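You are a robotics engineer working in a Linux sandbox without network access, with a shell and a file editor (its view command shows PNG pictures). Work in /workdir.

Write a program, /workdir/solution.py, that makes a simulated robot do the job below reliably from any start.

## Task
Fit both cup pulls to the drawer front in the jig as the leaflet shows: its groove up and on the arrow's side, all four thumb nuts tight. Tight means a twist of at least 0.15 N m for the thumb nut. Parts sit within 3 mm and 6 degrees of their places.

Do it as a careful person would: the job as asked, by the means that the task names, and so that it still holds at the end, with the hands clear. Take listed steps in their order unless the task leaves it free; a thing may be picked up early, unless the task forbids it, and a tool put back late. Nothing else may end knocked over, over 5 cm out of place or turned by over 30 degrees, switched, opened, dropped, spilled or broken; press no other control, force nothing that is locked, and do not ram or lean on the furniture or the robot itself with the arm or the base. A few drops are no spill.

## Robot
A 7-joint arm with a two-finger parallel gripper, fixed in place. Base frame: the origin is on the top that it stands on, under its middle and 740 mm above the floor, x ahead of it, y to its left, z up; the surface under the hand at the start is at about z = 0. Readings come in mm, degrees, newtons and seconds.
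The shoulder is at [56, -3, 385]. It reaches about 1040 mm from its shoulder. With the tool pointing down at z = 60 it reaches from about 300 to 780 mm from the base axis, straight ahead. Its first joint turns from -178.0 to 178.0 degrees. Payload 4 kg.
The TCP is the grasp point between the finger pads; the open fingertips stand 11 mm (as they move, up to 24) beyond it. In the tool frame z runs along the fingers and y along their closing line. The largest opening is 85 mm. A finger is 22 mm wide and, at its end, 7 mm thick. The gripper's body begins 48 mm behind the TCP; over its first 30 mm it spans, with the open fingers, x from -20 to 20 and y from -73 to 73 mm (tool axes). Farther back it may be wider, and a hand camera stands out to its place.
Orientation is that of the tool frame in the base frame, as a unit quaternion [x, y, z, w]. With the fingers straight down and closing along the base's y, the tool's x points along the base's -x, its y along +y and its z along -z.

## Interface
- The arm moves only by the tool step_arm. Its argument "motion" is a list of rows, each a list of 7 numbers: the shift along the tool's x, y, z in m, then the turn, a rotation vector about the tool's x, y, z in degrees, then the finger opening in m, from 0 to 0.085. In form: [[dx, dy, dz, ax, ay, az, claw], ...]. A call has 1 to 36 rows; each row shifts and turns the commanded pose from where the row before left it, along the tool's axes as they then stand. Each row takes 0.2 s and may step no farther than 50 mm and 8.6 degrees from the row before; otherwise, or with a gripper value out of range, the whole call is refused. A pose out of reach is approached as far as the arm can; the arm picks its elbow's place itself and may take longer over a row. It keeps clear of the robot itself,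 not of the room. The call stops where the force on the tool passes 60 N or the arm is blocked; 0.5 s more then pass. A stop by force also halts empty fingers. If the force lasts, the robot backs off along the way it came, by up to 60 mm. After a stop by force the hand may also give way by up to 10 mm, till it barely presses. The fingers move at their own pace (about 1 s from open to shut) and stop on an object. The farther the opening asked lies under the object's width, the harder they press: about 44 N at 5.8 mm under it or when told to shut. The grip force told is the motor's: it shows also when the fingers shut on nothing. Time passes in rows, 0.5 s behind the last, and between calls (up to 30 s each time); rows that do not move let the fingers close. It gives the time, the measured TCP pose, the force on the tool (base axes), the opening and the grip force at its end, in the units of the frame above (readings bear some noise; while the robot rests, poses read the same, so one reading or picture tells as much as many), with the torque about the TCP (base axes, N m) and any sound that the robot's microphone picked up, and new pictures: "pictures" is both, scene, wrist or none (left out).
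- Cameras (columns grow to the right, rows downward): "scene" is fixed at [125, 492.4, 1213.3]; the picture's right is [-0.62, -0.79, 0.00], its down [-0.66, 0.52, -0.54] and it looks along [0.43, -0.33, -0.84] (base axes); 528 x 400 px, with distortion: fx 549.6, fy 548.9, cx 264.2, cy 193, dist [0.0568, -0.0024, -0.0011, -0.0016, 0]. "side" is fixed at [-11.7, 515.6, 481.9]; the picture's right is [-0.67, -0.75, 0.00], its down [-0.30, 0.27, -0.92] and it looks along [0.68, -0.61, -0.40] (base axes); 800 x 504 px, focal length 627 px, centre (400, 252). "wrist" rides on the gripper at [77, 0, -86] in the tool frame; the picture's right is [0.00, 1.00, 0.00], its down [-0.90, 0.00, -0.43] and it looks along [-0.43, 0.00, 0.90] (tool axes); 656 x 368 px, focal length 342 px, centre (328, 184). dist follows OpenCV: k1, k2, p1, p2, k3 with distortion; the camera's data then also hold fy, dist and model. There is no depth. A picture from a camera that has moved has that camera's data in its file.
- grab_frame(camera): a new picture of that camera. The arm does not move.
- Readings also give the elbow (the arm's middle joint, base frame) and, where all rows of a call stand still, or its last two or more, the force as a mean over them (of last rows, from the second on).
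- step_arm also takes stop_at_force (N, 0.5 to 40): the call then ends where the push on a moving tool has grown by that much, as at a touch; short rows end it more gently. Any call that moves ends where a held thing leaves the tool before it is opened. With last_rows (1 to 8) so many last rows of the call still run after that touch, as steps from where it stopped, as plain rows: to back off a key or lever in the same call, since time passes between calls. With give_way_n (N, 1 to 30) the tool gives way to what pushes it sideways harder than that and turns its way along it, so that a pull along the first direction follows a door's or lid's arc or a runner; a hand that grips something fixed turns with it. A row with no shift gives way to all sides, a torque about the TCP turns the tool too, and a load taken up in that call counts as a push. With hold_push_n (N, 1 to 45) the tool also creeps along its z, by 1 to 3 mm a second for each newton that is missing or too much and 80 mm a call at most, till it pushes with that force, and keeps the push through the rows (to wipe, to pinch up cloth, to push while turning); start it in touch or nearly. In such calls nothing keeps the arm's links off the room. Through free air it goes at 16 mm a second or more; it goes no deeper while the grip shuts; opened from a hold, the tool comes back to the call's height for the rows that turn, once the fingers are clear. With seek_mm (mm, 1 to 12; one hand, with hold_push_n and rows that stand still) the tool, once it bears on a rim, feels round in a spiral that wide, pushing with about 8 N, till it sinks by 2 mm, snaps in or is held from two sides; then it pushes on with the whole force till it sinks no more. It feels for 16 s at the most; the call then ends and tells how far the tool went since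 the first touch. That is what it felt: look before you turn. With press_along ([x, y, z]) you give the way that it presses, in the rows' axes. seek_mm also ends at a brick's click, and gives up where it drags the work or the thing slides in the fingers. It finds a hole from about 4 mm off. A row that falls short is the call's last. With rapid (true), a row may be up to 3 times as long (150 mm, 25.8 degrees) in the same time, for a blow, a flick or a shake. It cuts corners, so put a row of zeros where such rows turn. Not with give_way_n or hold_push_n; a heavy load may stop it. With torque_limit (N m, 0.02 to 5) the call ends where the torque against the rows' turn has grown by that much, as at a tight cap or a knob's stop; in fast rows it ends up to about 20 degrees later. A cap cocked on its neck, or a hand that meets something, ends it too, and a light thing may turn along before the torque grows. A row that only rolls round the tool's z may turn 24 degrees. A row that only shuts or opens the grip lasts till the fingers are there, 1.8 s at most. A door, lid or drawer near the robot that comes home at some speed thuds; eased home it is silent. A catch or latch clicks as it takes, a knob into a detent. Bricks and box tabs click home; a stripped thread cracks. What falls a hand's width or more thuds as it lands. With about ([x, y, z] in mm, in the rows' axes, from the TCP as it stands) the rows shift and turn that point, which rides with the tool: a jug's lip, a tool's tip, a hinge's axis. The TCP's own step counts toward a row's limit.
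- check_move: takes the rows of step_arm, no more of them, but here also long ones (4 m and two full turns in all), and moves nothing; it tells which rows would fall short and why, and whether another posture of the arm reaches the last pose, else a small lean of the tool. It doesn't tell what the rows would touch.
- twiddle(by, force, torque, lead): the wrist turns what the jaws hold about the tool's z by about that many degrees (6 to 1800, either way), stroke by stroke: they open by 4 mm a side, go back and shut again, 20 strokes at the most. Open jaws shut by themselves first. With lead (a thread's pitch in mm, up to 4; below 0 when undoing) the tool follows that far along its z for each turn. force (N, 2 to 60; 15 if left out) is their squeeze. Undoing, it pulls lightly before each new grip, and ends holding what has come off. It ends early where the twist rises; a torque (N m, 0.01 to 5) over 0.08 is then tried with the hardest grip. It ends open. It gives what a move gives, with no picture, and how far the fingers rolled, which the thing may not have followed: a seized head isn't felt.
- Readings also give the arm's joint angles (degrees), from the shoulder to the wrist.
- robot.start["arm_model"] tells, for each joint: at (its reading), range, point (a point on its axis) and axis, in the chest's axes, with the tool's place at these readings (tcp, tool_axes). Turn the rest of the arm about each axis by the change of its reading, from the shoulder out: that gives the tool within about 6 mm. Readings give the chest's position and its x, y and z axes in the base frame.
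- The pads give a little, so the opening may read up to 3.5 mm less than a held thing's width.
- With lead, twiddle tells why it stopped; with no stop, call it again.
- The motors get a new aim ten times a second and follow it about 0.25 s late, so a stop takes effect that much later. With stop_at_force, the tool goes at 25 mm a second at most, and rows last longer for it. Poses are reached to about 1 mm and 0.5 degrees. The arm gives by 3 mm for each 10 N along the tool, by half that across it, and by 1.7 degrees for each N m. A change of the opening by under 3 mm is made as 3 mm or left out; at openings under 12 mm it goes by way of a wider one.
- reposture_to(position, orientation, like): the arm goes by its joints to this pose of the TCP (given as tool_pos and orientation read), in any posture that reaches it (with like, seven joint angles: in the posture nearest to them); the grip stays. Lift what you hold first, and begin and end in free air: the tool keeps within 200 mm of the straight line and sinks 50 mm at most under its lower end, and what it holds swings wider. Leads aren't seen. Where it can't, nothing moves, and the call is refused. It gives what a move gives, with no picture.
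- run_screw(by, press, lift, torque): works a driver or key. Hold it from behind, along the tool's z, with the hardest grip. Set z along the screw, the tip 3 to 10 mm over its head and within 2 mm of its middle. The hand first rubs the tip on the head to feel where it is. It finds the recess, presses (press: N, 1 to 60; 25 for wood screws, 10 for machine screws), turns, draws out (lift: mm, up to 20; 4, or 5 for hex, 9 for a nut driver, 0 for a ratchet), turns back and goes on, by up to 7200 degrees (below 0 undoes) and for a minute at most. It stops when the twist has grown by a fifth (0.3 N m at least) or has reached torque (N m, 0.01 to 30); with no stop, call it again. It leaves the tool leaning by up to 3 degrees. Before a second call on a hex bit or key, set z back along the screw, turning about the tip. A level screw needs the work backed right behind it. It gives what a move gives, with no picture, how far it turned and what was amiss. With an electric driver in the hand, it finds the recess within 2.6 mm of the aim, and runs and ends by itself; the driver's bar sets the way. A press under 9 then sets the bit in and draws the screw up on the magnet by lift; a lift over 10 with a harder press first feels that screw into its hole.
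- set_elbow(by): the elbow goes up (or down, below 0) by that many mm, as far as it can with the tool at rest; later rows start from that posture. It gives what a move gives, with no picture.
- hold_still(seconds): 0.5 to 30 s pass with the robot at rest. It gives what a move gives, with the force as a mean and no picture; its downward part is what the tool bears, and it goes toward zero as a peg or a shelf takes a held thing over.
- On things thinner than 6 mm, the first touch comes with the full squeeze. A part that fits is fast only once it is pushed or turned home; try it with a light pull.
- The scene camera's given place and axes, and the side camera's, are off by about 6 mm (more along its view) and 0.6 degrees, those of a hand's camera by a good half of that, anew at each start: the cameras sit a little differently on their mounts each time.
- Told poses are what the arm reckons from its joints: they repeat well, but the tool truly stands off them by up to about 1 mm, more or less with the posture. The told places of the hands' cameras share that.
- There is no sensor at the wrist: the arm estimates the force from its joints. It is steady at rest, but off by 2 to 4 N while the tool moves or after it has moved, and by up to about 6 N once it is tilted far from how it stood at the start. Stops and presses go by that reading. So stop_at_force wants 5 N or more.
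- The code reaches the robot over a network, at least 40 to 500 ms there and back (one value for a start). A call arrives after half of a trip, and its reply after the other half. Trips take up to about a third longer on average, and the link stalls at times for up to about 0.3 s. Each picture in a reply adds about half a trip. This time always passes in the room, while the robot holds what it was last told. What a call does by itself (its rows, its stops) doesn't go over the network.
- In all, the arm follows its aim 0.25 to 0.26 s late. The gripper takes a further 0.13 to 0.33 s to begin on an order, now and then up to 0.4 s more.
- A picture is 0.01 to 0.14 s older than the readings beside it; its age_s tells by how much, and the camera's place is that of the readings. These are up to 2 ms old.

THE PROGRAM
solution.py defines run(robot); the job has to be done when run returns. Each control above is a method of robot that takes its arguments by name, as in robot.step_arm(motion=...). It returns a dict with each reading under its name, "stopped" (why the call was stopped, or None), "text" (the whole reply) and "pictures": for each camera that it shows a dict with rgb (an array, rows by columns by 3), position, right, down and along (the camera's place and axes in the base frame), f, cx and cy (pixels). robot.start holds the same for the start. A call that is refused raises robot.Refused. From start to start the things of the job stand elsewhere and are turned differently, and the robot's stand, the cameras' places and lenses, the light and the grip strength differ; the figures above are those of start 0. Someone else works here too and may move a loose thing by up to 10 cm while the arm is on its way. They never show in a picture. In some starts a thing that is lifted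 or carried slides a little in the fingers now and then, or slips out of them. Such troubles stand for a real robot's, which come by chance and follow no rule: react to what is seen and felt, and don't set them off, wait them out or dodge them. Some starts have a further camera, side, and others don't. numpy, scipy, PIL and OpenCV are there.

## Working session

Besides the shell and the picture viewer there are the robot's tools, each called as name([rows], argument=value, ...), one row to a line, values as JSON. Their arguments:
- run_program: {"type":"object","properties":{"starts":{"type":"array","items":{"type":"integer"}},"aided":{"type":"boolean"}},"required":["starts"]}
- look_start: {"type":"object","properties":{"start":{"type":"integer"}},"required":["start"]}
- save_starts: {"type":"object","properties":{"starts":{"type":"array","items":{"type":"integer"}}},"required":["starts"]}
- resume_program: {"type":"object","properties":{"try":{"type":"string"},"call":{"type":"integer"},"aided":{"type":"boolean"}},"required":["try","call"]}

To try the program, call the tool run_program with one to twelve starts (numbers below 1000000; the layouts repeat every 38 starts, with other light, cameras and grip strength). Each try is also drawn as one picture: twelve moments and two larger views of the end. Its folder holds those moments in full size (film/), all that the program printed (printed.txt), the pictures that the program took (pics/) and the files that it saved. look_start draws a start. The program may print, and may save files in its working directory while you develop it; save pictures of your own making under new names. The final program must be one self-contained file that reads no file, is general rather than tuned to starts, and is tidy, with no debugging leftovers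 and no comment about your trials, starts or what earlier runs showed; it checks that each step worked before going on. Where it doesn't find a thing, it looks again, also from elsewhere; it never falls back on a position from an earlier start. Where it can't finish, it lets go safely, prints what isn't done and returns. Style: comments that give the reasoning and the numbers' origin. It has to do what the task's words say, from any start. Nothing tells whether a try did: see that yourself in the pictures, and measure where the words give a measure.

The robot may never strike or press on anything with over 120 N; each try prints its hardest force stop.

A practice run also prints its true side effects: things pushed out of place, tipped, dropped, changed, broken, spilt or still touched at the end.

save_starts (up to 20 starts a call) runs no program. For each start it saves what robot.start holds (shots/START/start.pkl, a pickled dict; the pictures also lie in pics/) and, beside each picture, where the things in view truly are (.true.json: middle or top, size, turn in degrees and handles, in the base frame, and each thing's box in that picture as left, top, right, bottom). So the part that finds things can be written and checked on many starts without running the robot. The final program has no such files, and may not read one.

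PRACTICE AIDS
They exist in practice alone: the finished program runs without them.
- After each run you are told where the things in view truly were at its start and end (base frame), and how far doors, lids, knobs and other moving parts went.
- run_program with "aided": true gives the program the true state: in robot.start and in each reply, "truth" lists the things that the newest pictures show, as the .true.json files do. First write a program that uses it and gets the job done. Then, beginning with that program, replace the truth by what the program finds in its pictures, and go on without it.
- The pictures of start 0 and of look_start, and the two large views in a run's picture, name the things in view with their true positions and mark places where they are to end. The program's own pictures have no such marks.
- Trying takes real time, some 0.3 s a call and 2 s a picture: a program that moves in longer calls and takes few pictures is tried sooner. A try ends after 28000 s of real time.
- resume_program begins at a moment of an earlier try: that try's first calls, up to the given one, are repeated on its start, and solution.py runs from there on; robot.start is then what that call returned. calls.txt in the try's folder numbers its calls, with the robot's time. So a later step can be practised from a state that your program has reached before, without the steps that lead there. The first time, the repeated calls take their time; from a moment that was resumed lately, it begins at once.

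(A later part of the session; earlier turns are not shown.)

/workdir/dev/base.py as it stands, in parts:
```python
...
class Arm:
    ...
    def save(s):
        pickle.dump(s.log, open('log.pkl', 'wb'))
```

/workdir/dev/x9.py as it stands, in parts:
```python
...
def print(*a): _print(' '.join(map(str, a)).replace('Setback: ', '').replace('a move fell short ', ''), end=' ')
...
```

```bash
cd /workdir/dev; cat p7_bench.py p8_job.py
```

```text
# ------------------------------------------------------------------ looking and getting about

# A part in the hand: its kind, the grip, and the tool's pose in its frame.
Held = namedtuple("Held", "kind grip tool")

# Spots in the jig's frame for the camera to sweep: along the mat, then round about it.
ALONG_MAT = [(x, 20, MAT_Z) for x in (265, 90, -90, -265)]
ROUND_ABOUT = [(x, y, MAT_Z) for y, xs in ((-110, (-350, -180, 0, 180, 350)),
                                           (130, (350, 180, 0, -180, -350))) for x in xs]


class Bench:
    """Knows where the kit's things are, keeps that up to date and takes the hand round them."""

    def __init__(self, robot):
        self.arm = Arm(robot)
        self.mount, self.balance = NOMINAL_MOUNT, np.ones(3)
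        self.jig, self.held, self.rests = None, None, []
        self.loose = {kind: [] for kind in KINDS}
        self.fitted = {}
        self.misses = []       # where a part was sought or reached for in vain
        self.astray = set()    # the kinds for which a whole search has failed

    def room(self, without=None):
        room = Room(self.jig)
        for rest in self.rests:
            room.add(rest, CRADLE)
        for kind, pose in [*((place.kind, pose) for place, pose in self.fitted.items()),
                           *((kind, pose) for kind in KINDS for pose in self.loose[kind])]:
            if pose is not without:
                room.add(pose, kind.bodies)
        return room

    def move(self, *goals, **options):
        """A move through free air, which nothing should stop."""
        if not self.arm.move(*goals, **options):
            raise Setback(f"a move fell short ({self.arm.reply['stopped'] or 'out of reach'})")

    def look(self, *goals, **options):
        """A picture at the end of a move, once the arm has come to rest."""
        self.move(*goals, still=2, pictures="wrist", **options)
        self.arm.rest(0.5)
        return View(self.arm.reply, self.mount, self.balance)

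    def go(self, goal, claw=None):
        """Goes to a pose, no higher than clears all that is known, and looks from there."""
        arm, room = self.arm, self.room()
        # An elbow that has swung far out stays there, and the last joint then runs out of range.
        if abs(arm.reply["joint angles"][2]) > 45:
            arm.straighten()
        way = way_between(arm.aim, goal)
        points, clear = np.vstack([hand_points(round(arm.width)), hand_points(OPEN)]), 25
        if self.held:
            load = carry(inverse(self.held.tool), filled(self.held.kind.points, 6))
            points, clear = np.vstack([hand_points(self.held.grip.width), load]), 14
        least = np.array([pose[2, 3] + clear - room.gap(carry(pose, points), 14) for pose in way])
        least[[0, -1]] = np.maximum(least[[0, -1]], (arm.aim[2, 3], goal[2, 3]))
        # It climbs and sinks by 45 degrees at most, since the arm cuts sharper corners.
        along = np.cumsum([0, *map(beside_by, way, way[1:])])
        heights = np.max(least - np.abs(along - along[:, None]), 1)
        heights = np.maximum(heights, min(arm.aim[2, 3], goal[2, 3]))
        way = [raised(pose, z - pose[2, 3]) for pose, z in zip(way, heights)]
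        if heights[0] > arm.aim[2, 3] + 1:
            self.move(way[0], step=25)
        return self.look(*way[1:], way[-1], goal, claw=claw, step=32)

    def viewpoints(self, pose, distance, asides):
        """Tool poses within reach that look at a spot, each with a cost: the hand should be
        upright, at that distance, and as far aside as first asked."""
        for further, lean, (rank, aside) in itertools.product((0, 30, 70, 130), range(-30, 56, 5),
                                                              enumerate(asides)):
            far, tool = distance + further, hand(0, 0, 0, bearing_of(pose), lean)
            # A little above the picture's middle, which keeps the spot clear of the fingers.
            spot = carry(tool @ self.mount, (aside * far, -0.1 * far, far))
            tool = shift(*pose[:3, 3] - spot) @ tool
            if reachable(tool):
                yield abs(lean) + further + 20 * rank, tool

    def look_from(self, viewpoints):
        room = self.room()
        for _, tool in sorted(viewpoints, key=lambda viewpoint: viewpoint[0]):
            if room.gap(carry(tool, hand_points(OPEN)), 14) > 26:
                return self.go(tool, OPEN)
        return None

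    def look_at(self, pose, distance):
        return self.look_from(self.viewpoints(pose, distance, [0]))

    def look_closely(self, part, distance, slant, earlier):
        """Looks at a part past all that may hide it, and 36 degrees off the earlier views."""
        room, viewpoints = self.room(without=part), []
        for cost, tool in self.viewpoints(part, distance, (-0.35, 0.35, 0)):
            eye = (tool @ self.mount)[:3, 3]
            sight = (eye - part[:3, 3]) / np.linalg.norm(eye - part[:3, 3])
            cost += 6 * max(math.degrees(math.acos(abs(sight @ part[:3, 2]))) - slant, 0)
            for view in earlier:
                parallax = np.linalg.norm(eye - view.camera[:3, 3]) / distance
                cost += 2 * max(36 - math.degrees(parallax), 0)
            viewpoints.append((cost + 150 * max(room.hidden(part, eye) - 0.25, 0), tool))
        return self.look_from(viewpoints)

    def overlook(self):
        """Pictures from high above the leaflet: over the middle of the arm's reach, then round
        about it."""
        self.arm.straighten()
        for x, y in ((0, 0), (80, 130), (80, -130), (-70, -200), (-70, 200), (180, 0)):
            yield self.look(shift(x, y) @ ABOVE, claw=OPEN)

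    def find_jig(self):
        for view in self.overlook():
            self.jig = find_jig(view)
            if self.jig is not None:
                return view
        raise Setback("the jig isn't to be seen")

    def shift_jig(self, old, new):
        """The jig stands loose.  If it is seen to have shifted by more than a fit may err, all
        that is in it has gone along."""
        if beside_by(new, old) > 1.5 or apart(new, old)[1] > 0.7:
            change = flat(*new[:2, 3], 0, yaw_of(new)) @ inverse(flat(*old[:2, 3], 0, yaw_of(old)))
            self.jig = change @ self.jig
            self.fitted = {place: change @ pose for place, pose in self.fitted.items()}

    def follow_jig(self):
        """Looks whether the jig is still in its place, and else seeks it from above."""
        front = self.fitted.get(FRONT_PLACE)
        old, edges = (self.jig, JIG_EDGES) if front is None else (front, front_edges)

        def guesses():
            yield old
            for view in self.overlook():
                for pose in [find_jig(view)] if front is None else find_front(view, [front]):
                    if pose is not None:
                        yield (shift(*(pose - old)[:2, 3]) @ old
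                               @ turn(z=wrap(yaw_of(pose) - yaw_of(old), 180)))

        for guess in guesses():
            views = [view for x in (-100, 100) if (view := self.look_at(guess @ shift(x), 230))]
            for view, (place, pose) in itertools.product(views, self.fitted.items()):
                if front is None or isinstance(place.kind, Disc):
                    view.hide(carry(guess @ inverse(old) @ pose, place.kind.points), 1)
            new, share, _ = fit_pose(views, edges, guess, (4, 4, 0, 0, 0, 1.5), FAR)
            if share > 0.55:
                return self.shift_jig(old, new)

    def calibrate(self, first):
        """The camera sits some mm off its told place, more than the parts' play.  Its true
        mount and the jig's pose are fitted together to the jig's blocks, seen from seven poses."""
        x, y, z = self.jig[:3, 3]
        tools = [hand(x, y, z + 200), *(hand(x, y, z + 150, yaw) for yaw in (-90, 0, 90)),
                 *(hand(x + by, y, z + 125, lean=35) for by in (-75, 75))]
        replies = []
        for tool in filter(reachable, tools):
            self.look(tool)
            replies.append(self.arm.reply)
        views = [first, *(View(reply, margin=8) for reply in replies)]

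        def mount(values):
            return frame(values[:3]) @ NOMINAL_MOUNT @ frame(turn=values[3:6])

        def jig(values):
            return self.jig @ frame(values[6:9], values[9:])

        def placer(view):
            return lambda values: inverse(view.tool @ mount(values)) @ jig(values)

        values, support = fit([(view, JIG_EDGES, placer(view)) for view in views],
                              (3, 3, 5, 0.5, 0.5, 0.5, 4, 4, 6, 0.03, 0.03, 1), (18, 14, *FAR))
        in_sight, agree = np.sum(support, 0)
        if agree < 0.6 * in_sight or len(views) < 5:
            raise Setback("the pictures of the jig don't agree")
        self.mount, self.jig = mount(values), jig(values)
        # The mat beside the jig is grey, which gives the white balance.
        beside_jig = carry(self.jig, box([side * x for side in (-1, 1) for x in range(170, 200, 5)],
                                         range(-30, 31, 5), (MAT_Z,)))
        grey = np.median(np.vstack([colours_at(view, beside_jig) for view in views]), 0)
        self.balance = grey.mean() / grey
        side = arrow_side([View(reply, self.mount, self.balance) for reply in replies], self.jig)
        if not side:
            raise Setback("the jig's arrow isn't to be seen")
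        self.jig = self.jig @ turn(z=90 - 90 * side)

    def scan(self, kind, view):
        """Brings the list of a kind's loose parts up to date with a picture."""
        if view is None:
            return []
        for place, pose in self.fitted.items():
            if place.kind is kind:
                view.hide(carry(pose, kind.points))
        found = kind.find(view, self.jig)
        if kind in self.astray:
            found += kind.find_dropped(view, self.jig)
        # The leaflet's drawings and letters may pass for parts.
        found = [pose for pose in found
                 if in_front(pose) and (inverse(self.jig) @ pose)[1, 3] > LEAFLET_Y]
        self.loose[kind] = found + [pose for pose in self.loose[kind] if not view.shows(pose)
                                    and all(beside_by(pose, other) > 15 for other in found)]
        if kind is PULLS:
            # The jig's own cradles look the same, only higher.
            known = [*self.rests, *(self.jig @ shift(x) for x in (*POCKETS, 0))]
            self.rests += [rest for rest in find_rests(view, self.jig[2, 3] + REST_Z)
                           if all(beside_by(rest, other) > 70 for other in known)]
        return found

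    def survey(self):
        self.calibrate(self.find_jig())
        for spot in ALONG_MAT:
            view = self.look_at(self.jig @ shift(*spot), 310)
            for kind in KINDS:
                self.scan(kind, view)

    def hints(self, kind, near):
        """Where loose parts may lie: where they were last seen, the near and level ones on the
        mat first, and then wherever one turns up as the camera sweeps the table."""
        def bother(pose):
            off_mat = not lies_over(pose, self.jig, MAT)
            return beside_by(pose, near) * (1 + tilt_of(pose) / 90
                                            + 5 * (off_mat + self.misses_at(pose)))

        tried = []
        for spot in (None, *ALONG_MAT, *ROUND_ABOUT):
            if spot:
                self.scan(kind, self.look_at(self.jig @ shift(*spot), 270))
            while untried := [pose for pose in self.loose[kind]
                              if all(beside_by(pose, other) > 8 for other in tried)]:
                tried.append(min(untried, key=bother))
                yield tried[-1]

    def measure(self, kind, hint):
        """The pose of the loose part near a hint, and the two views that it was fitted to.  If
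        a pair of views doesn't show it, a further one is taken from elsewhere."""
        # The front stands on its end only as it was set down, and is hardly seen from above.
        if kind is FRONTS and abs(hint[2, 0]) > 0.99 and not self.misses_at(hint):
            return hint, []
        views, guesses = [], [hint, raised(hint, -5)]
        for farther in np.array((1.0, 1.0, 1.2, 0.9)) + 0.07 * self.misses_at(hint):
            view = self.look_closely(hint, farther * kind.distance, kind.slant, views)
            if view is None:
                break
            views.append(view)
            near = [pose for pose in self.scan(kind, view)
                    if beside_by(pose, hint) < 30 + kind.spacing]
            if near:
                # One view tells the line of sight well, but hardly the height.
                hint = min(near, key=lambda pose: beside_by(pose, hint))
                guesses += [view.along_sight(hint, rise) for rise in (0, -6, 6, -12, 12)]
            # A nut on a stud has been put there the right way up.
            likely = [pose for guess in guesses for pose in kind.lookalikes(guess)
                      if not (kind is NUTS and tilt_of(pose) > 90 and over_stud(pose, self.jig, 8))]
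            for other in views[-2::-1]:
                pose = kind.fit([other, view], likely, (3, 3, 4, 5, 5, 3))
                if pose is not None:
                    self.forget(kind, pose, kind.spacing)
                    self.loose[kind].append(pose)
                    return pose, [other, view]
        self.forget(kind, hint)
        self.misses.append(hint)
        return None, views

    def misses_at(self, pose):
        return sum(beside_by(pose, miss) < 6 for miss in self.misses)

    def forget(self, kind, pose, within=12.0):
        self.loose[kind] = [other for other in self.loose[kind] if beside_by(other, pose) > within]

    def sits(self, place, pose, views):
        """Whether a part is at its place.  A pull's play is so small that it is compared with
        the jig's blocks in the same pictures."""
        jig = self.jig
        if place.kind is PULLS and beside_by(pose, place.pose(jig)) < 8:
            for view in views:
                view.hide(carry(pose, PULL), 1)
            seen, share, _ = fit_pose(views, JIG_EDGES, jig, (2, 2, 1, 0.2, 0.2, 0.5), FAR)
            if share > 0.55:
                self.shift_jig(jig, seen)
                jig = seen
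        off = inverse(place.pose(jig)) @ pose
        tilts = np.degrees(np.arctan2(np.abs(off[1::-1, 2]), off[2, 2]))
        misses = (*np.abs(off[:2, 3]), off[2, 3], *tilts, abs(yaw_of(off)))
        return off[2, 3] > -5 and all(np.less(misses, place.kind.play))

    def doubt(self, place):
        """Has a fitted part measured anew."""
        if place in self.fitted:
            self.loose[place.kind].append(self.fitted.pop(place))


# ------------------------------------------------------------------ the job

TRIES = 8         # at each step
MOVES = 5         # of a part in one try: a nut that lies upside down needs three
TOUCH = 6.0       # N; the arm's estimate of the force is off by up to 4 N
SQUEEZE = 40.0    # N; about the hardest grip
< truncated lines 296-312 >
...king a part

    def reach_for(self, kind, pose, tool, grip):
        """Brings the open fingers round a part; gives how far the tool stands off its aim."""
        bench = self.bench
        view = bench.go(tool @ shift(z=-grip.back), grip.opening)
        # A last look from close by, since it may have been moved while the arm was on its way.
        # If it has been measured there anew after such a miss, it is only hard to see from here.
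        seen, share, _ = fit_pose([view], kind.edges, pose, (2, 2, 0, 0, 0, 2), FAR[1:],
                                  shift(*pose[:3, 3]))
        if share > 0.5 and beside_by(seen, pose) < 3:
            tool = shift(*(seen - pose)[:3, 3]) @ tool
        elif not bench.misses_at(pose):
            bench.misses.append(pose)
            raise Setback(f"the {kind.name} isn't seen where it was")
        return self.close_in(kind, tool, grip)

    def close_in(self, kind, tool, grip):
        """Goes the last bit, ready to stop at a touch."""
        self.arm.move(tool @ shift(z=2 - grip.back), tool, claw=grip.opening, step=5, still=1,
                      stop_at_force=TOUCH)
        off = (inverse(tool) @ self.arm.pose)[:3, 3]
        if off[2] < -2:
            self.bench.move(tool @ shift(z=-grip.back), step=8)
            raise Setback(f"the fingers met something on their way to the {kind.name}")
        return off

    def take(self, kind, pose, part, grip):
        bench, arm = self.bench, self.arm
        off = self.reach_for(kind, pose, part @ grip.pose, grip)
        if not least_width(grip) < arm.grip(0) < grip.width + 2:
            arm.grip(grip.opening)
            bench.move(arm.pose @ shift(z=-grip.back), step=8)
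            bench.misses.append(pose)
            raise Setback(f"the fingers didn't close on the {kind.name} as meant")
        bench.forget(kind, pose)
        # The fingers have centred it between them.
        bench.held = Held(kind, grip, grip.pose @ shift(off[0], 0, off[2]))
        bench.move(raised(arm.aim, 12), step=4)

    def has_slipped_out(self):
        return self.arm.width < least_width(self.bench.held.grip)

    def check_hold(self, view=None):
        """Makes sure of the held part and, with a picture, measures how it lies in the hand.
        Between flat pads it can only slide along them and turn about the closing line."""
        bench, held, kind = self.bench, self.bench.held, self.bench.held.kind
        if self.has_slipped_out():
            raise Setback(f"the {kind.name} has slipped out of the fingers")
        if view:
            meant = view.tool @ inverse(held.tool)
            axes = shift(*(meant - view.tool)[:3, 3]) @ view.tool
            unslid, *slid = (fit_pose([view], kind.edges, raised(meant, -by), kind.slide, FAR, axes)
                             for by in (0, 4, 8, 12))
            best = max(slid, key=merit)
            pose, share, count = best if merit(best) > 1.2 * merit(unslid) else unslid
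            if share > 0.5 and count >= kind.least and view.tells_apart(pose, meant, kind.points):
                bench.held = held._replace(tool=inverse(pose) @ view.tool)
            view.hide(carry(view.tool @ inverse(bench.held.tool), kind.points))

    # -------------------------------------------------------------- putting it down

    def let_go(self):
        """Opens the fingers and draws them back the way they came."""
        bench, held = self.bench, self.bench.held
        bench.loose[held.kind].append(self.arm.pose @ inverse(held.tool))
        self.arm.grip(held.grip.opening)
        bench.held = None
        bench.move(self.arm.pose @ shift(z=-held.grip.back), step=8)

    def lower(self, spot):
        """Brings the held part down on the mat."""
        bench = self.bench
        self.check_hold(bench.go(raised(spot @ bench.held.tool, 16)))
        self.arm.move(raised(spot @ bench.held.tool, -6), step=3, stop_at_force=TOUCH)

    def seat_of(self, place, views):
        """Where a part's home is, from what it is to go on.  That was measured before; a fit
        from right above it is finer, if the held part doesn't hide too much."""
        bench, kind = self.bench, place.kind
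        z = place.pose(bench.jig)[2, 3]
        if kind is PULLS:
            jig, share, _ = fit_pose(views, JIG_EDGES, bench.jig, (2, 2, 0.5, 0, 0, 0.2), FAR)
            return place.pose(jig if share > 0.6 else bench.jig)
        if kind is FRONTS:
            studs = np.vstack([carry(bench.fitted[Place(PULLS, x)],
                                     box((STUD_X, -STUD_X), (STUD_Y,), (0,))) for x in POCKETS])
            along = np.array(STUDS) @ studs
            yaw = math.degrees(math.atan2(along[1], along[0]))
            return flat(*studs.mean(0)[:2], z, yaw) @ shift(y=-HOLE_Y)
        if kind is WASHERS:
            hole = carry(bench.fitted[FRONT_PLACE], (place.x, HOLE_Y, 0))
            mark, edges = flat(*hole[:2], bench.jig[2, 3] + STUD_Z), stud_edges
        else:
            # Against its washer the stud hardly shows, but the washer is centred within 0.5 mm.
            washer = bench.fitted[Place(WASHERS, place.x)]
            mark, edges = flat(*washer[:2, 3], z - NUT_THICK), washer_edges
            for view in views:
                view.hide(carry(mark, STUD_OVER_WASHER), 2)
        seen, share, count = fit_pose(views, edges, mark, (2, 2, 0.5, 0, 0, 0), FAR[1:])
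        return flat(*(seen if share > 0.55 and count > 24 else mark)[:2, 3], z)

    def rub(self, tool):
        """Rubs the held part about on what it has caught on, 3 mm (about 6 N) into the arm's
        give; tells whether it has sunk.  The strokes are short and each is checked, since
        the jig slides at about that force, and would be dragged along once the part is in."""
        arm = self.arm
        caught = arm.pose[2, 3]
        pressed = raised(tool, caught - 3 - tool[2, 3])
        for strokes in STROKES:
            arm.move(*(shift(x, y) @ pressed for x, y in strokes), step=1.5)
            self.check_hold()
            if arm.pose[2, 3] < caught - 1.3:
                return True
        return False

    def push_home(self, kind, tool):
        """Lowers the held part till it is in, or has caught for good; tells which."""
        arm = self.arm
        while True:
            arm.move(raised(tool, -kind.press), step=2, stop_at_force=TOUCH)
            self.check_hold()
            if arm.pose[2, 3] - tool[2, 3] < kind.entered:
                return True
            if not self.rub(tool):
                # A pull's pocket is so shallow that it may have been in all along.
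                return kind is PULLS and arm.pose[2, 3] - tool[2, 3] < kind.lead_in
            # Its seat has now guided it to the right place.
            tool = shift(*(arm.pose - tool)[:2, 3]) @ tool

    def insert(self, place, end):
        bench, arm, kind = self.bench, self.arm, place.kind
        caught = kind.lead_in - kind.short
        for _ in range(3):
            # High enough for the camera to see the seat past the part, and from two sides.
            views = []
            for aside in (60, 0):
                views.append(bench.go(raised(end @ bench.held.tool, caught + 25) @ shift(y=aside)))
                self.check_hold(views[-1])
            seat = raised(self.seat_of(place, views), kind.short)
            end = min(kind.aspects(seat), key=lambda aspect: apart(aspect, end)[1])
            tool = end @ bench.held.tool
            if not arm.settle(raised(tool, caught + 4)):
                raise Setback(f"the way to {place} is barred")
            if self.push_home(kind, tool):
                return
            bench.move(raised(arm.pose, 10), step=4)
        raise Setback(f"{place} doesn't go in")

    def next_move(self, place):
        """The nearest loose part that can be brought on towards a place, and how; None once a
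        part is seen to sit there."""
        bench, kind = self.bench, place.kind
        home = place.pose(bench.jig)
        for hint in itertools.islice(bench.hints(kind, home), 16):
            found, views = bench.measure(kind, hint)
            if found is None:
                # While its colour shows at the place, no second part may be brought there.
                if (kind is not FRONTS and beside_by(hint, home) < 8
                        and all(kind.has_colour(view, home) for view in views)):
                    bench.loose[kind].append(hint)
                    raise Setback(f"{place} can't be made out")
                continue
            if bench.sits(place, found, views):
                bench.forget(kind, found)
                bench.fitted[place] = kind.levelled(views, found)
                return None
            pose = kind.levelled(views, found) if tilt_of(found) < kind.tilt_error else found
            room = bench.room(without=found)
            room.add_rails(views, carry(pose, kind.points))
            if way := room.plan(kind, pose, raised(home, kind.short)):
                return pose, *way
            bench.misses.append(pose)
        bench.astray.add(kind)
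        raise Setback(f"no loose {kind.name} can be found and taken")

    def fit_part(self, place):
        for _ in range(MOVES):
            move = self.next_move(place)
            if move is None:
                return
            pose, part, grip, end, last = move
            self.take(place.kind, pose, part, grip)
            if last:
                self.insert(place, end)
            else:
                self.lower(end)
            self.let_go()
        raise Setback(f"{place} doesn't come to sit right")

    # -------------------------------------------------------------- tightening

    def twist(self, nut, travel):
        """Turns a nut down its stud until it resists; tells whether that was with twist enough."""
        bench, arm, grip = self.bench, self.arm, NUTS.grips[0]
        # A stroke rolls the hand by 150 degrees.  It begins half of that off the middle of the
        # last joint's range, or else the elbow swings far out and drags the work about.
        start = hand(*carry(nut, grip.pose[:3, 3]), bearing_of(nut) + 75)
        self.reach_for(NUTS, nut, start, grip)
        start = arm.aim
        # As far as the thread has to go, and two turns to spare.
        left = 720 + 360 * max(travel, 0) / PITCH
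        while True:
            last = left < 30
            torque = PROOF if last else np.clip(PAD_HOLD * arm.strength, PROOF, TWIST)
            reply = arm.use("twiddle", by=float(np.clip(left, 150, 900)), lead=PITCH,
                            torque=float(torque), force=SQUEEZE)
            missed = arm.width < least_width(grip)
            left -= max(reply["fingers rolled"], 100)
            # It ends up to 300 degrees on, so the way back is told by its middle.
            gone = 150 + wrap(rotvec(inverse(start) @ arm.pose)[2] - 150)
            above = raised(start, arm.pose[2, 3] - start[2, 3] + grip.back)
            bench.move(raised(arm.pose, grip.back), above @ turn(z=gone / 2), above, step=8)
            resists = "torque asked" in (reply["stopped"] or "")
            if resists or missed or last:
                return resists
            self.close_in(NUTS, raised(above, -grip.back), grip)

    def tighten(self, place):
        """A nut is tight if it resists and is down on its washer; higher up it would be jammed."""
        bench = self.bench
        nut, home_z = bench.fitted[place], place.pose(bench.jig)[2, 3]
        bench.doubt(place)
        resists = self.twist(nut, nut[2, 3] - home_z)
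        self.fit_part(place)
        if not resists or bench.fitted[place][2, 3] > home_z + 2.5:
            raise Setback(f"{place} hasn't come tight")
        self.tight.add(place)

    # -------------------------------------------------------------- the whole

    def free_hand(self):
        """A part still held is laid on the mat; one that is lost is sought where it fell."""
        bench, held = self.bench, self.bench.held
        if held:
            # Fingers that have just lost a part need a moment to shut.
            self.arm.grip(0)
        if held and self.has_slipped_out():
            bench.loose[held.kind].append(flat(*self.arm.pose[:2, 3], bench.jig[2, 3] + REST_Z))
            bench.held = None
        elif held:
            room = bench.room()
            ends = [(3 * tilt_of(lying) + apart(end, lying)[1], end)
                    for end, lying in room.spare_poses(held.kind)]
            cost, end = room.best_end(held.grip, ends)
            if cost == math.inf:
                raise Setback(f"there is no room to lay the {held.kind.name} down")
            self.lower(end)
            self.let_go()
            # A front that didn't go on may have met a pull that is askew, or upset it.
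            if held.kind is FRONTS:
                for x in POCKETS:
                    bench.doubt(Place(PULLS, x))

    def steps_left(self):
        """In the leaflet's order.  The later nuts draw the parts together, which may ease the
        earlier ones, so all are tried once more."""
        for place in PLACES:
            if place not in self.bench.fitted:
                yield self.fit_part, place
            if place.kind is NUTS and place not in self.tight:
                yield self.tighten, place
        for place in PLACES[-len(STUDS):]:
            if place not in self.tried_again:
                yield self.try_again, place

    def try_again(self, place):
        self.tight.discard(place)
        self.tried_again.add(place)

    def survey(self):
        for _ in range(TRIES):
            try:
                return self.bench.survey()
            except Setback as setback:
                print(f"Setback: {setback}.")
        raise Setback("the kit isn't to be made out")

    def work(self):
        self.survey()
        failures, upset = Counter(), False
        while step := next(self.steps_left(), None):
            action, place = step
            try:
                if upset:
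                    self.free_hand()
                    self.bench.follow_jig()
                    upset = False
                else:
                    action(place)
            except Setback as setback:
                print(f"Setback: {setback}.")
                failures[step] += 1
                if failures[step] == TRIES:
                    raise Setback(f"{TRIES} tries have failed") from None
                upset = True


def run(robot):
    job = Job(robot)
    try:
        job.work()
        print("Done.")
    except Setback as trouble:
        print(f"Stopped: {trouble}.")
        with contextlib.suppress(Setback):
            job.free_hand()
        left = Counter(place.kind.name for place in PLACES if place not in job.bench.fitted)
        print("Not done:", *(f"{count} x {name} to fit," for name, count in left.items()),
              f"{len(STUDS) - len(job.tight)} x thumb nut to tighten.")
    job.arm.grip(OPEN if job.bench.held else job.arm.claw)
    job.arm.rise()
```

```bash
cd /workdir/runs/046_start13; python - <<'E'
from PIL import Image
import glob
fs=sorted(glob.glob('pics/*_wrist.png'))
print([f[5:8] for f in fs])
sel=fs[-12:]
W=Image.new('RGB',(656*3,368*4))
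for i,f in enumerate(sel):
    W.paste(Image.open(f).convert('RGB'),(656*(i%3),368*(i//3)))
W.save('/workdir/v/a.png')
E
```

```text
['000', '004', '005', '006', '008', '009', '011', '012', '014', '015', '017', '019', '021', '023', '024', '031', '039', '040', '042', '043', '045', '052', '056', '065', '066', '068', '069', '071', '080', '082', '083', '084', '086', '089', '090', '091', '092', '094', '095', '098', '099', '100', '101', '103', '108', '109', '110', '111', '113']
```

View /workdir/v/a.png

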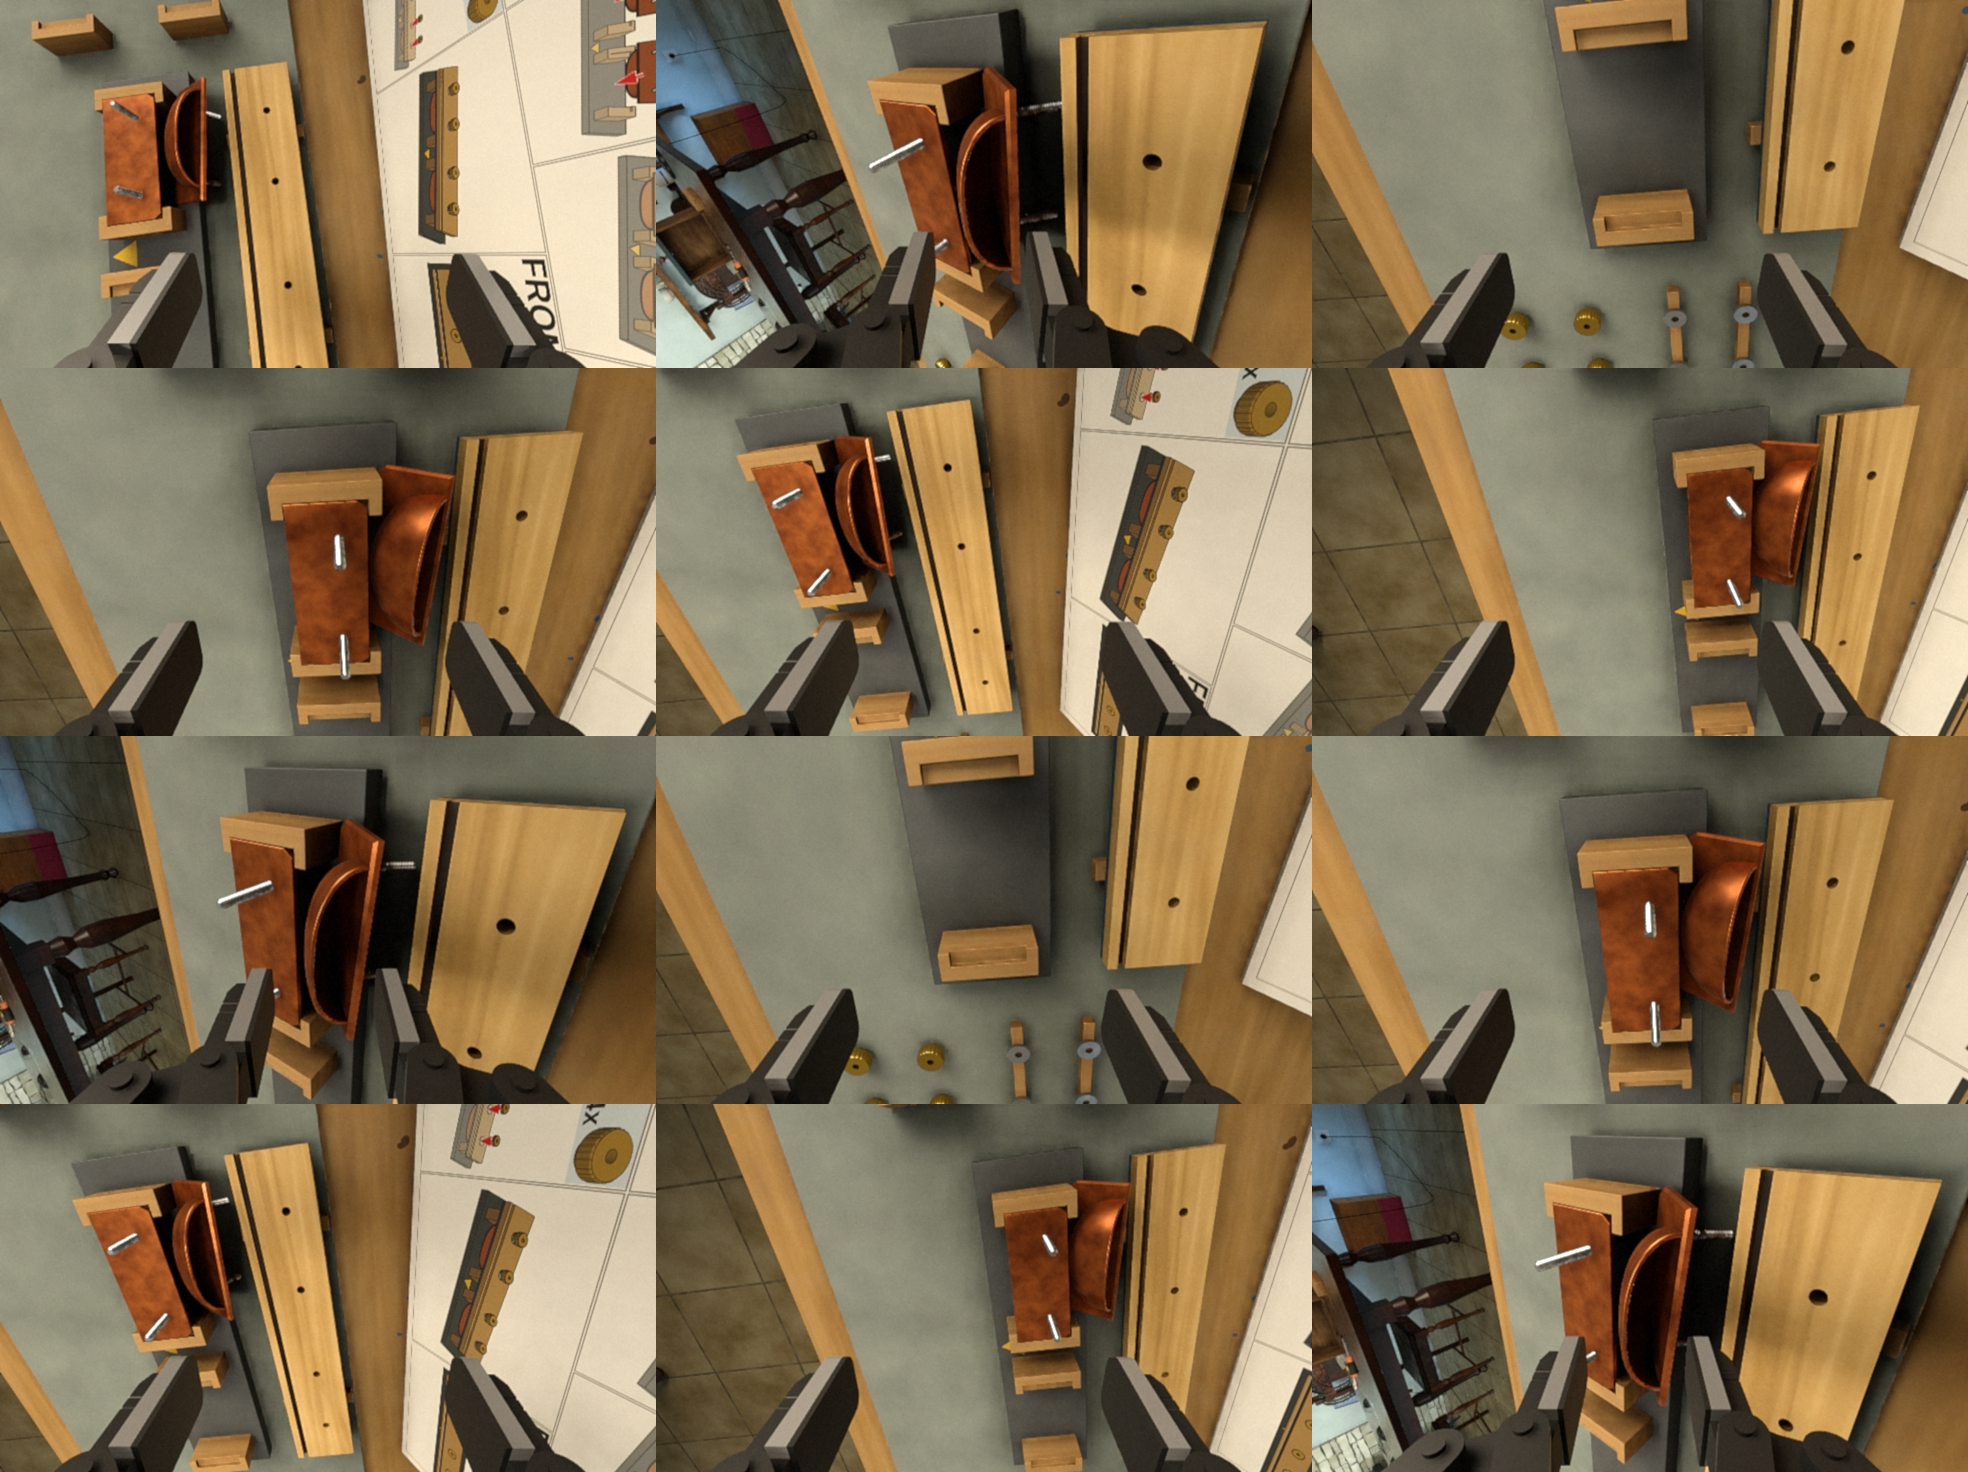

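```bash
cd /workdir/dev; cat p6_kinds.py | sed -n 1,260p
```

```text
# ------------------------------------------------------------------ the kinds of parts

# The tool's pose in the part's frame, the width between the pads, the opening to come with,
# how far back along the tool the way in begins, and how much this grip is disliked.
Grip = namedtuple("Grip", "pose width opening back cost")


def least_width(grip):
    """The pads give by up to 3.5 mm; a thin part must still be told from none."""
    return max(grip.width - 5, grip.width / 3)


def lies_over(pose, jig, slab, margin=0.0):
    at = (inverse(jig) @ pose)[:3, 3]
    return np.all(np.maximum(slab.min(0) - at, at - slab.max(0))[:2] < margin)


def over_stud(pose, jig, within):
    return any(beside_by(pose, jig @ shift(x, STUD_Y)) < within for x in STUDS)


def rolled(*pairs):
    return [(turn(x=first), turn(x=second)) for first, second in pairs]


class Kind:
    """What the job knows of a kind of part, besides its name, convex bodies, edges and grips.

    distance, slant: from how far it fits well into a picture, and how far off its z it is seen
    spacing: how near two of them can lie, middle to middle
    least, agreement: how many of its edge samples must agree with a picture, and what share
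    tilt_error: how far a fit may err in tilt
    slide: how far it may shift along and turn about the tool's axes between the flat pads
    home: its y and z in the jig; lead_in: how far above home it first meets its seat
    short: how far above home it is let go; press: how far past that the hand aims, to feel it
    entered: how far above its aim it may stay and still be let go
    play: how far it may be seen off home along, across and upward, and in roll, pitch and yaw
    drops: turns at which it may be let go on the mat, each with the turn that it then keeps
    makeshifts: grips that are only good for getting it out of a corner
    """
    slant, spacing, agreement, short, press = 90.0, 12.0, 0.55, 0.0, 4.0
    slide = (2, 0.2, 2, 0.5, 3, 0.3)
    drops, makeshifts = rolled((0, 0)), []

    @property
    def points(self):
        return np.vstack(self.bodies)

    def aspects(self, pose):
        """The poses in which the part is the same to the hand."""
        return [pose]

    def lookalikes(self, pose):
        """The poses that one picture may not tell from this one."""
        return [pose]

    def find_dropped(self, view, jig):
        """Parts in stances that only a fall brings about, and that other things may mimic."""
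        return []

    def has_colour(self, view, pose):
        """Whether seven tenths of what is seen within its outline have its colour."""
        votes = colour_map(view, self.colour)
        net, total = (cover(view, v, self.bodies[:2], pose)[0] for v in (votes, np.abs(votes)))
        return net > 0.4 * total

    def fit(self, views, guesses, spread, reaches=FAR[1:]):
        """The pose that agrees best with the pictures, or None if none does well enough."""
        fits = [fit_pose(views, self.edges, guess, spread, reaches) for guess in guesses]
        for pose, share, count in sorted(fits, key=merit, reverse=True):
            if (share > self.agreement and count >= self.least * len(views)
                    and any(self.has_colour(view, pose) for view in views)):
                return pose
        return None

    def levelled(self, views, pose):
        """Fits a part anew that is taken to be level, which tells its place more finely."""
        return fit_pose(views, self.edges, flat(*pose[:3, 3], yaw_of(pose)), (1, 1, 1, 0, 0, 1))[0]


class Pull(Kind):
    name, bodies = "pull", [PLATE, CUP, *PULL_STUDS]
    edges, colour = map(staticmethod, (pull_edges, is_copper))
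    # Its studs gleam on one side and are lost on the other, which costs a fifth of the samples.
    least, agreement = 40, 0.48
    distance, spacing, tilt_error = 235.0, 25.0, 2.0
    home, lead_in, entered = (0.0, PLATE_Z), 3.0, 1.5
    # Its pocket leaves it 1 mm along and 0.5 mm across.  On the rim it would roll by 4 degrees
    # or pitch by 1.6.
    play = (2.0, 1.4, 1.8, 3.0, 1.5, 1.2)
    # Loose it lies on its dome, on its back and studs, on its lip, or on its studs.
    drops = [*rolled((25, 25), (48, 48), (0, 25), (-25, 25), (113, 113), (-90, -90), (-126, -126),
                     (-140, -126), (-170, -126)),
             *((turn(y=pitch), turn(x=25)) for pitch in (20, -20))]
    # Propped against something it takes other turns as well.
    rolls = (25, 48, 75, 113, 180, -90, -126)

    def __init__(self):
        self.grips = []
        # By the plate's long edges, near the fingertips so that the palm clears the studs.
        # Where the hand leans far, it takes the end next to it.
        for leans, along, inset, cost in (
                (range(-45, 46, 5), 0, 9, 0), (range(-20, 21, 5), 0, 16, 15),
                ((-10, 0, 10), -18, 16, 30), ((-10, 0, 10), 18, 16, 30), ((180,), 0, 20, 60),
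                (range(50, 141, 10), -24, 9, 45), (range(-140, -49, 10), 24, 9, 45)):
            for yaw, lean in itertools.product((0, 180), leans):
                pose = turn(z=yaw) @ hand(along, 0, -1.5, lean=lean) @ shift(z=-inset)
                self.grips.append(Grip(pose, 42, 56, 40, cost))
        # By both studs from outside, with the fingers' lowest corner a little over the plate.
        for yaw, lean, aside, (over, past, cost) in itertools.product(
                (-90, 90), range(-90, 91, 10), (0, -6, 6), ((3, 12, 40), (3, 4, 50), (12, 8, 55))):
            sin, cos = abs(math.sin(math.radians(lean))), math.cos(math.radians(lean))
            height = over + (11 + abs(aside)) * sin + past * cos
            if height < STUD_LENGTH - 4:
                pose = hand(0, STUD_Y, height, yaw, lean) @ shift(aside, 0, past - tip_length(69))
                self.grips.append(Grip(pose, 69, 81, 35, cost + 2 * abs(aside)))
        # By one stud, from any side.  It may swing round that, so this is the last resort.
        for x, yaw, lean in itertools.product((-STUD_X, STUD_X), range(0, 360, 30),
                                              range(-90, 91, 15)):
            pose = hand(x, STUD_Y, 20, yaw, lean) @ shift(z=7 - tip_length(5))
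            self.grips.append(Grip(pose, 2 * STUD_RADIUS, 17, 30, 150))
        # Across cup and plate from the open side, where the two are parallel.
        for flip, lean, (past, cost) in itertools.product((0, 180), range(-60, 61, 10),
                                                          ((12, 45), (6, 60))):
            pose = shift(0, 18, -12.5) @ turn(z=lean) @ turn(x=90) @ turn(z=flip)
            self.grips.append(Grip(pose @ shift(z=past - tip_length(25)), 25, 37, 30, cost))
        # By the faces of either end of the plate, with the fingers just clear of the cup.
        for side, flip, lean in itertools.product((1, -1), (0, 180), range(-90, 91, 15)):
            sin = math.sin(math.radians(lean))
            pose = (shift(side * (45 + 11 * abs(sin)), 7 * sin, -1.5) @ turn(z=side * (lean - 90))
                    @ turn(x=90) @ turn(z=flip))
            self.grips.append(Grip(pose @ shift(z=-tip_length(3)), 3, 14, 30, 160))

    def makeshifts(self):
        """Its grips slid, tipped and opened no more than needed, wherever the widest place between
        the pads still lies 2 mm inside their rims and the rest of the hand clears the pull."""
        points, grips = np.vstack([skin(body, 2) for body in self.bodies]), []
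        for grip, aside, short, tipped in itertools.product(self.grips, (0, -7, 7), (0, 3),
                                                            (0, -10, 10, -20, 20)):
            tips = grip.pose @ shift(aside, 0, tip_length(grip.width) - short) @ turn(x=tipped)
            x, y, z = carry(inverse(tips), points).T
            swept = (np.abs(x) < 12) & (z < 0.5) & (np.abs(y) < grip.opening / 2 + 17)
            firm = y[swept & (np.abs(x) < 9) & (z < -2)]
            if len(firm) and np.ptp(firm) > np.ptp(y[swept]) - 1.5 and z.min() > -42:
                width = max(round(np.ptp(y[swept])), grip.width)
                pose = tips @ shift(0, (firm.min() + firm.max()) / 2, -tip_length(width))
                if width < grip.width + 5:
                    grips.append(Grip(pose, width, width + 7, grip.back, grip.cost + 2 * abs(aside)
                                      + 5 * short + abs(tipped)))
        return grips

    def lookalikes(self, pose):
        """Its plate, which is most of its outline, is the same from both sides."""
        return [pose, pose @ shift(z=-3) @ turn(y=180)]

    def find(self, view, jig):
        stances = [shift(z=REST_Z), shift(z=PLATE_Z),
                   *(resting(turn(x=roll), PULL, MAT_Z) for roll in self.rolls)]
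        stances = [jig @ turn(z=yaw) @ pose for pose in stances for yaw in range(0, 360, 10)]
        return find_by_colour(view, self, stances, (4, 4, 4, 10, 5, 5))


class Front(Kind):
    name, bodies = "drawer front", [FRONT]
    edges, colour = map(staticmethod, (front_edges, is_blue))
    # Its long edges alone, which agree wherever it lies along them, are 0.6 of the samples.
    least, agreement = 50, 0.7
    distance, slant, spacing, tilt_error = 330.0, 50.0, math.inf, 1.5
    # Over halfway down it is on all four studs, and if it has slid in the fingers it is home.
    home, lead_in, entered = (STUD_Y - HOLE_Y, FRONT_Z), STUD_LENGTH, 14.0
    # It only comes that low with all four studs through it.
    play = (10.0, 10.0, 2.5, 3.5, 2.5, 4.0)
    # No one grip turns it over; for that it is stood on its end and taken from the other side.
    drops = [*rolled((0, 0), (45, 0), (-45, 0), (180, 180)),
             *((turn(y=pitch),) * 2 for pitch in (90, -90))]

    def __init__(self):
        self.grips = []
        for face, yaw in itertools.product((shift(), shift(z=-FRONT_THICK) @ turn(x=180)),
                                           (0, 180)):
            # Across its width, with the fingertips 1 mm short of the other face; in a tight
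            # spot less deep and less open.
            for along, lean, (over, opening, cost) in itertools.product(
                    (0, -20, 20), (0, -12, 12, -24, 24), ((4, 74, 0), (4, 66, 20), (11, 66, 50))):
                self.grips.append(Grip(face @ hand(along, 0, over, yaw, lean), FRONT_WIDTH,
                                       opening, 30, abs(along) + cost))
            # Leaning half of a quarter turn, with the camera away from it.
            pose = face @ hand(0, 0, -6.5, yaw, 45) @ shift(z=-tip_length(FRONT_WIDTH))
            self.grips.append(Grip(pose, FRONT_WIDTH, 74, 45, 60))
        # By a long side.  If it leans on the jig, a finger just fits between the middle blocks.
        for side, flip, along in itertools.product((1, -1), (0, 180), range(-24, 25)):
            pose = shift(along, side * FRONT_WIDTH / 2, -FRONT_THICK / 2) @ turn(x=side * 90)
            self.grips.append(Grip(pose @ turn(z=flip) @ shift(z=14 - tip_length(FRONT_THICK)),
                                   FRONT_THICK, 26, 35, 80 + abs(along) / 4))

    def has_colour(self, view, pose):
        """The table and the jig are wood as well; its groove and holes are proof enough."""
        return True

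    def find(self, view, jig):
        """By its groove, lying low or high or leaning on the jig; else by its painted face."""
        slopes = [jig @ turn(z=yaw) @ shift(0, -55, 40) @ turn(x=roll)
                  for yaw in (0, 180) for roll in (30, 60, 85)]
        stances = [jig @ resting(turn(z=yaw) @ turn(x=roll), FRONT, MAT_Z + 5)
                   for roll in (180, 140, -140) for yaw in range(0, 360, 6)]
        return (find_front(view, [raised(jig, 30), raised(jig, 75)])
                or find_front(view, [slope for slope in slopes if view.eye(slope)[2] > 80],
                              [yaw + by for yaw in (0, 180) for by in range(-10, 11, 2)])
                or find_by_colour(view, self, stances, (5, 5, 6, 12, 2, 3)))


class Disc(Kind):
    """A round part.  It is taken across its rim: the hand leans off its axis, the fingertips
    reach to a depth past the rim's middle, and the pads may stand aside of it.  Each depth has
    a cost, since a part that is nipped by the very tips tilts out of them."""
    distance, least, tilt_error = 190.0, 20, 6.0
    slide = (0.3, 0.1, 2, 0.2, 2, 0.2)

    def __init__(self):
        width, _, thick = (round(size) for size in np.ptp(self.points, axis=0))
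        self.grips = []
        for lean, flip, aside, (depth, cost) in itertools.product(
                (0, 10, 20, *range(30, 181, 15)), (0, 180), (0, -4, 4, -7, 7), self.depths.items()):
            pose = (hand(0, 0, -self.rim / 2, -90, lean) @ turn(z=flip)
                    @ shift(aside, 0, depth - tip_length(width)))
            self.grips.append(Grip(pose, width, width + 9, depth + self.rim / 2 + 12,
                                   cost + 5 * abs(aside) + min(lean, 30)))
        # On its side it can also be taken by its two faces.
        for flip, aside, (depth, cost) in itertools.product((0, 180), (0, -4, 4, -8, 8),
                                                            ((4, 70), (0, 80), (-3, 110))):
            pose = (shift(z=-thick / 2) @ turn(x=90) @ turn(z=flip)
                    @ shift(aside, 0, depth - tip_length(thick)))
            self.grips.append(Grip(pose, thick, thick + 9, depth + 22, cost + 5 * abs(aside)))

    def aspects(self, pose):
        """All round its axis, from where its x is level."""
        level = -math.degrees(math.atan2(pose[2, 0], pose[2, 1])) if tilt_of(pose) else 0.0
        return [pose @ turn(z=level + yaw) for yaw in range(0, 360, 15)]


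class Washer(Disc):
    name, bodies, edges = "washer", [WASHER], staticmethod(washer_edges)
    rim, depths = WASHER_THICK, {4.0: 0, 2.7: 15, 1.4: 120}
    home, lead_in, entered = (STUD_Y, FRONT_Z + WASHER_THICK), STUD_Z - FRONT_Z, 8.0
    # The fingertips reach below it, so it falls the last bit, guided by the stud.
    short, press = 4.5, 0.0
    # Beside its stud it would be 11 mm off.
    play = (7.0, 7.0, 3.5, 15.0, 15.0, 360.0)
    # It keeps on its edge only within 10 degrees of upright.
    drops = rolled((0, 0), (30, 0), (60, 0))

    def has_colour(self, view, pose):
        eye = view.eye(pose)
        bare = (circle(0, 0, 0, 6.0, ANY) if steepness(eye) > 0.6
                else near_rim(eye, -WASHER_THICK / 2, WASHER_WIDTH / 2, ANY, 90))
        colours = colours_at(view, carry(pose, bare[:, :3]))
        return np.sum(is_steel(colours) | view.glaring(colours)) > 0.7 * len(colours)
```

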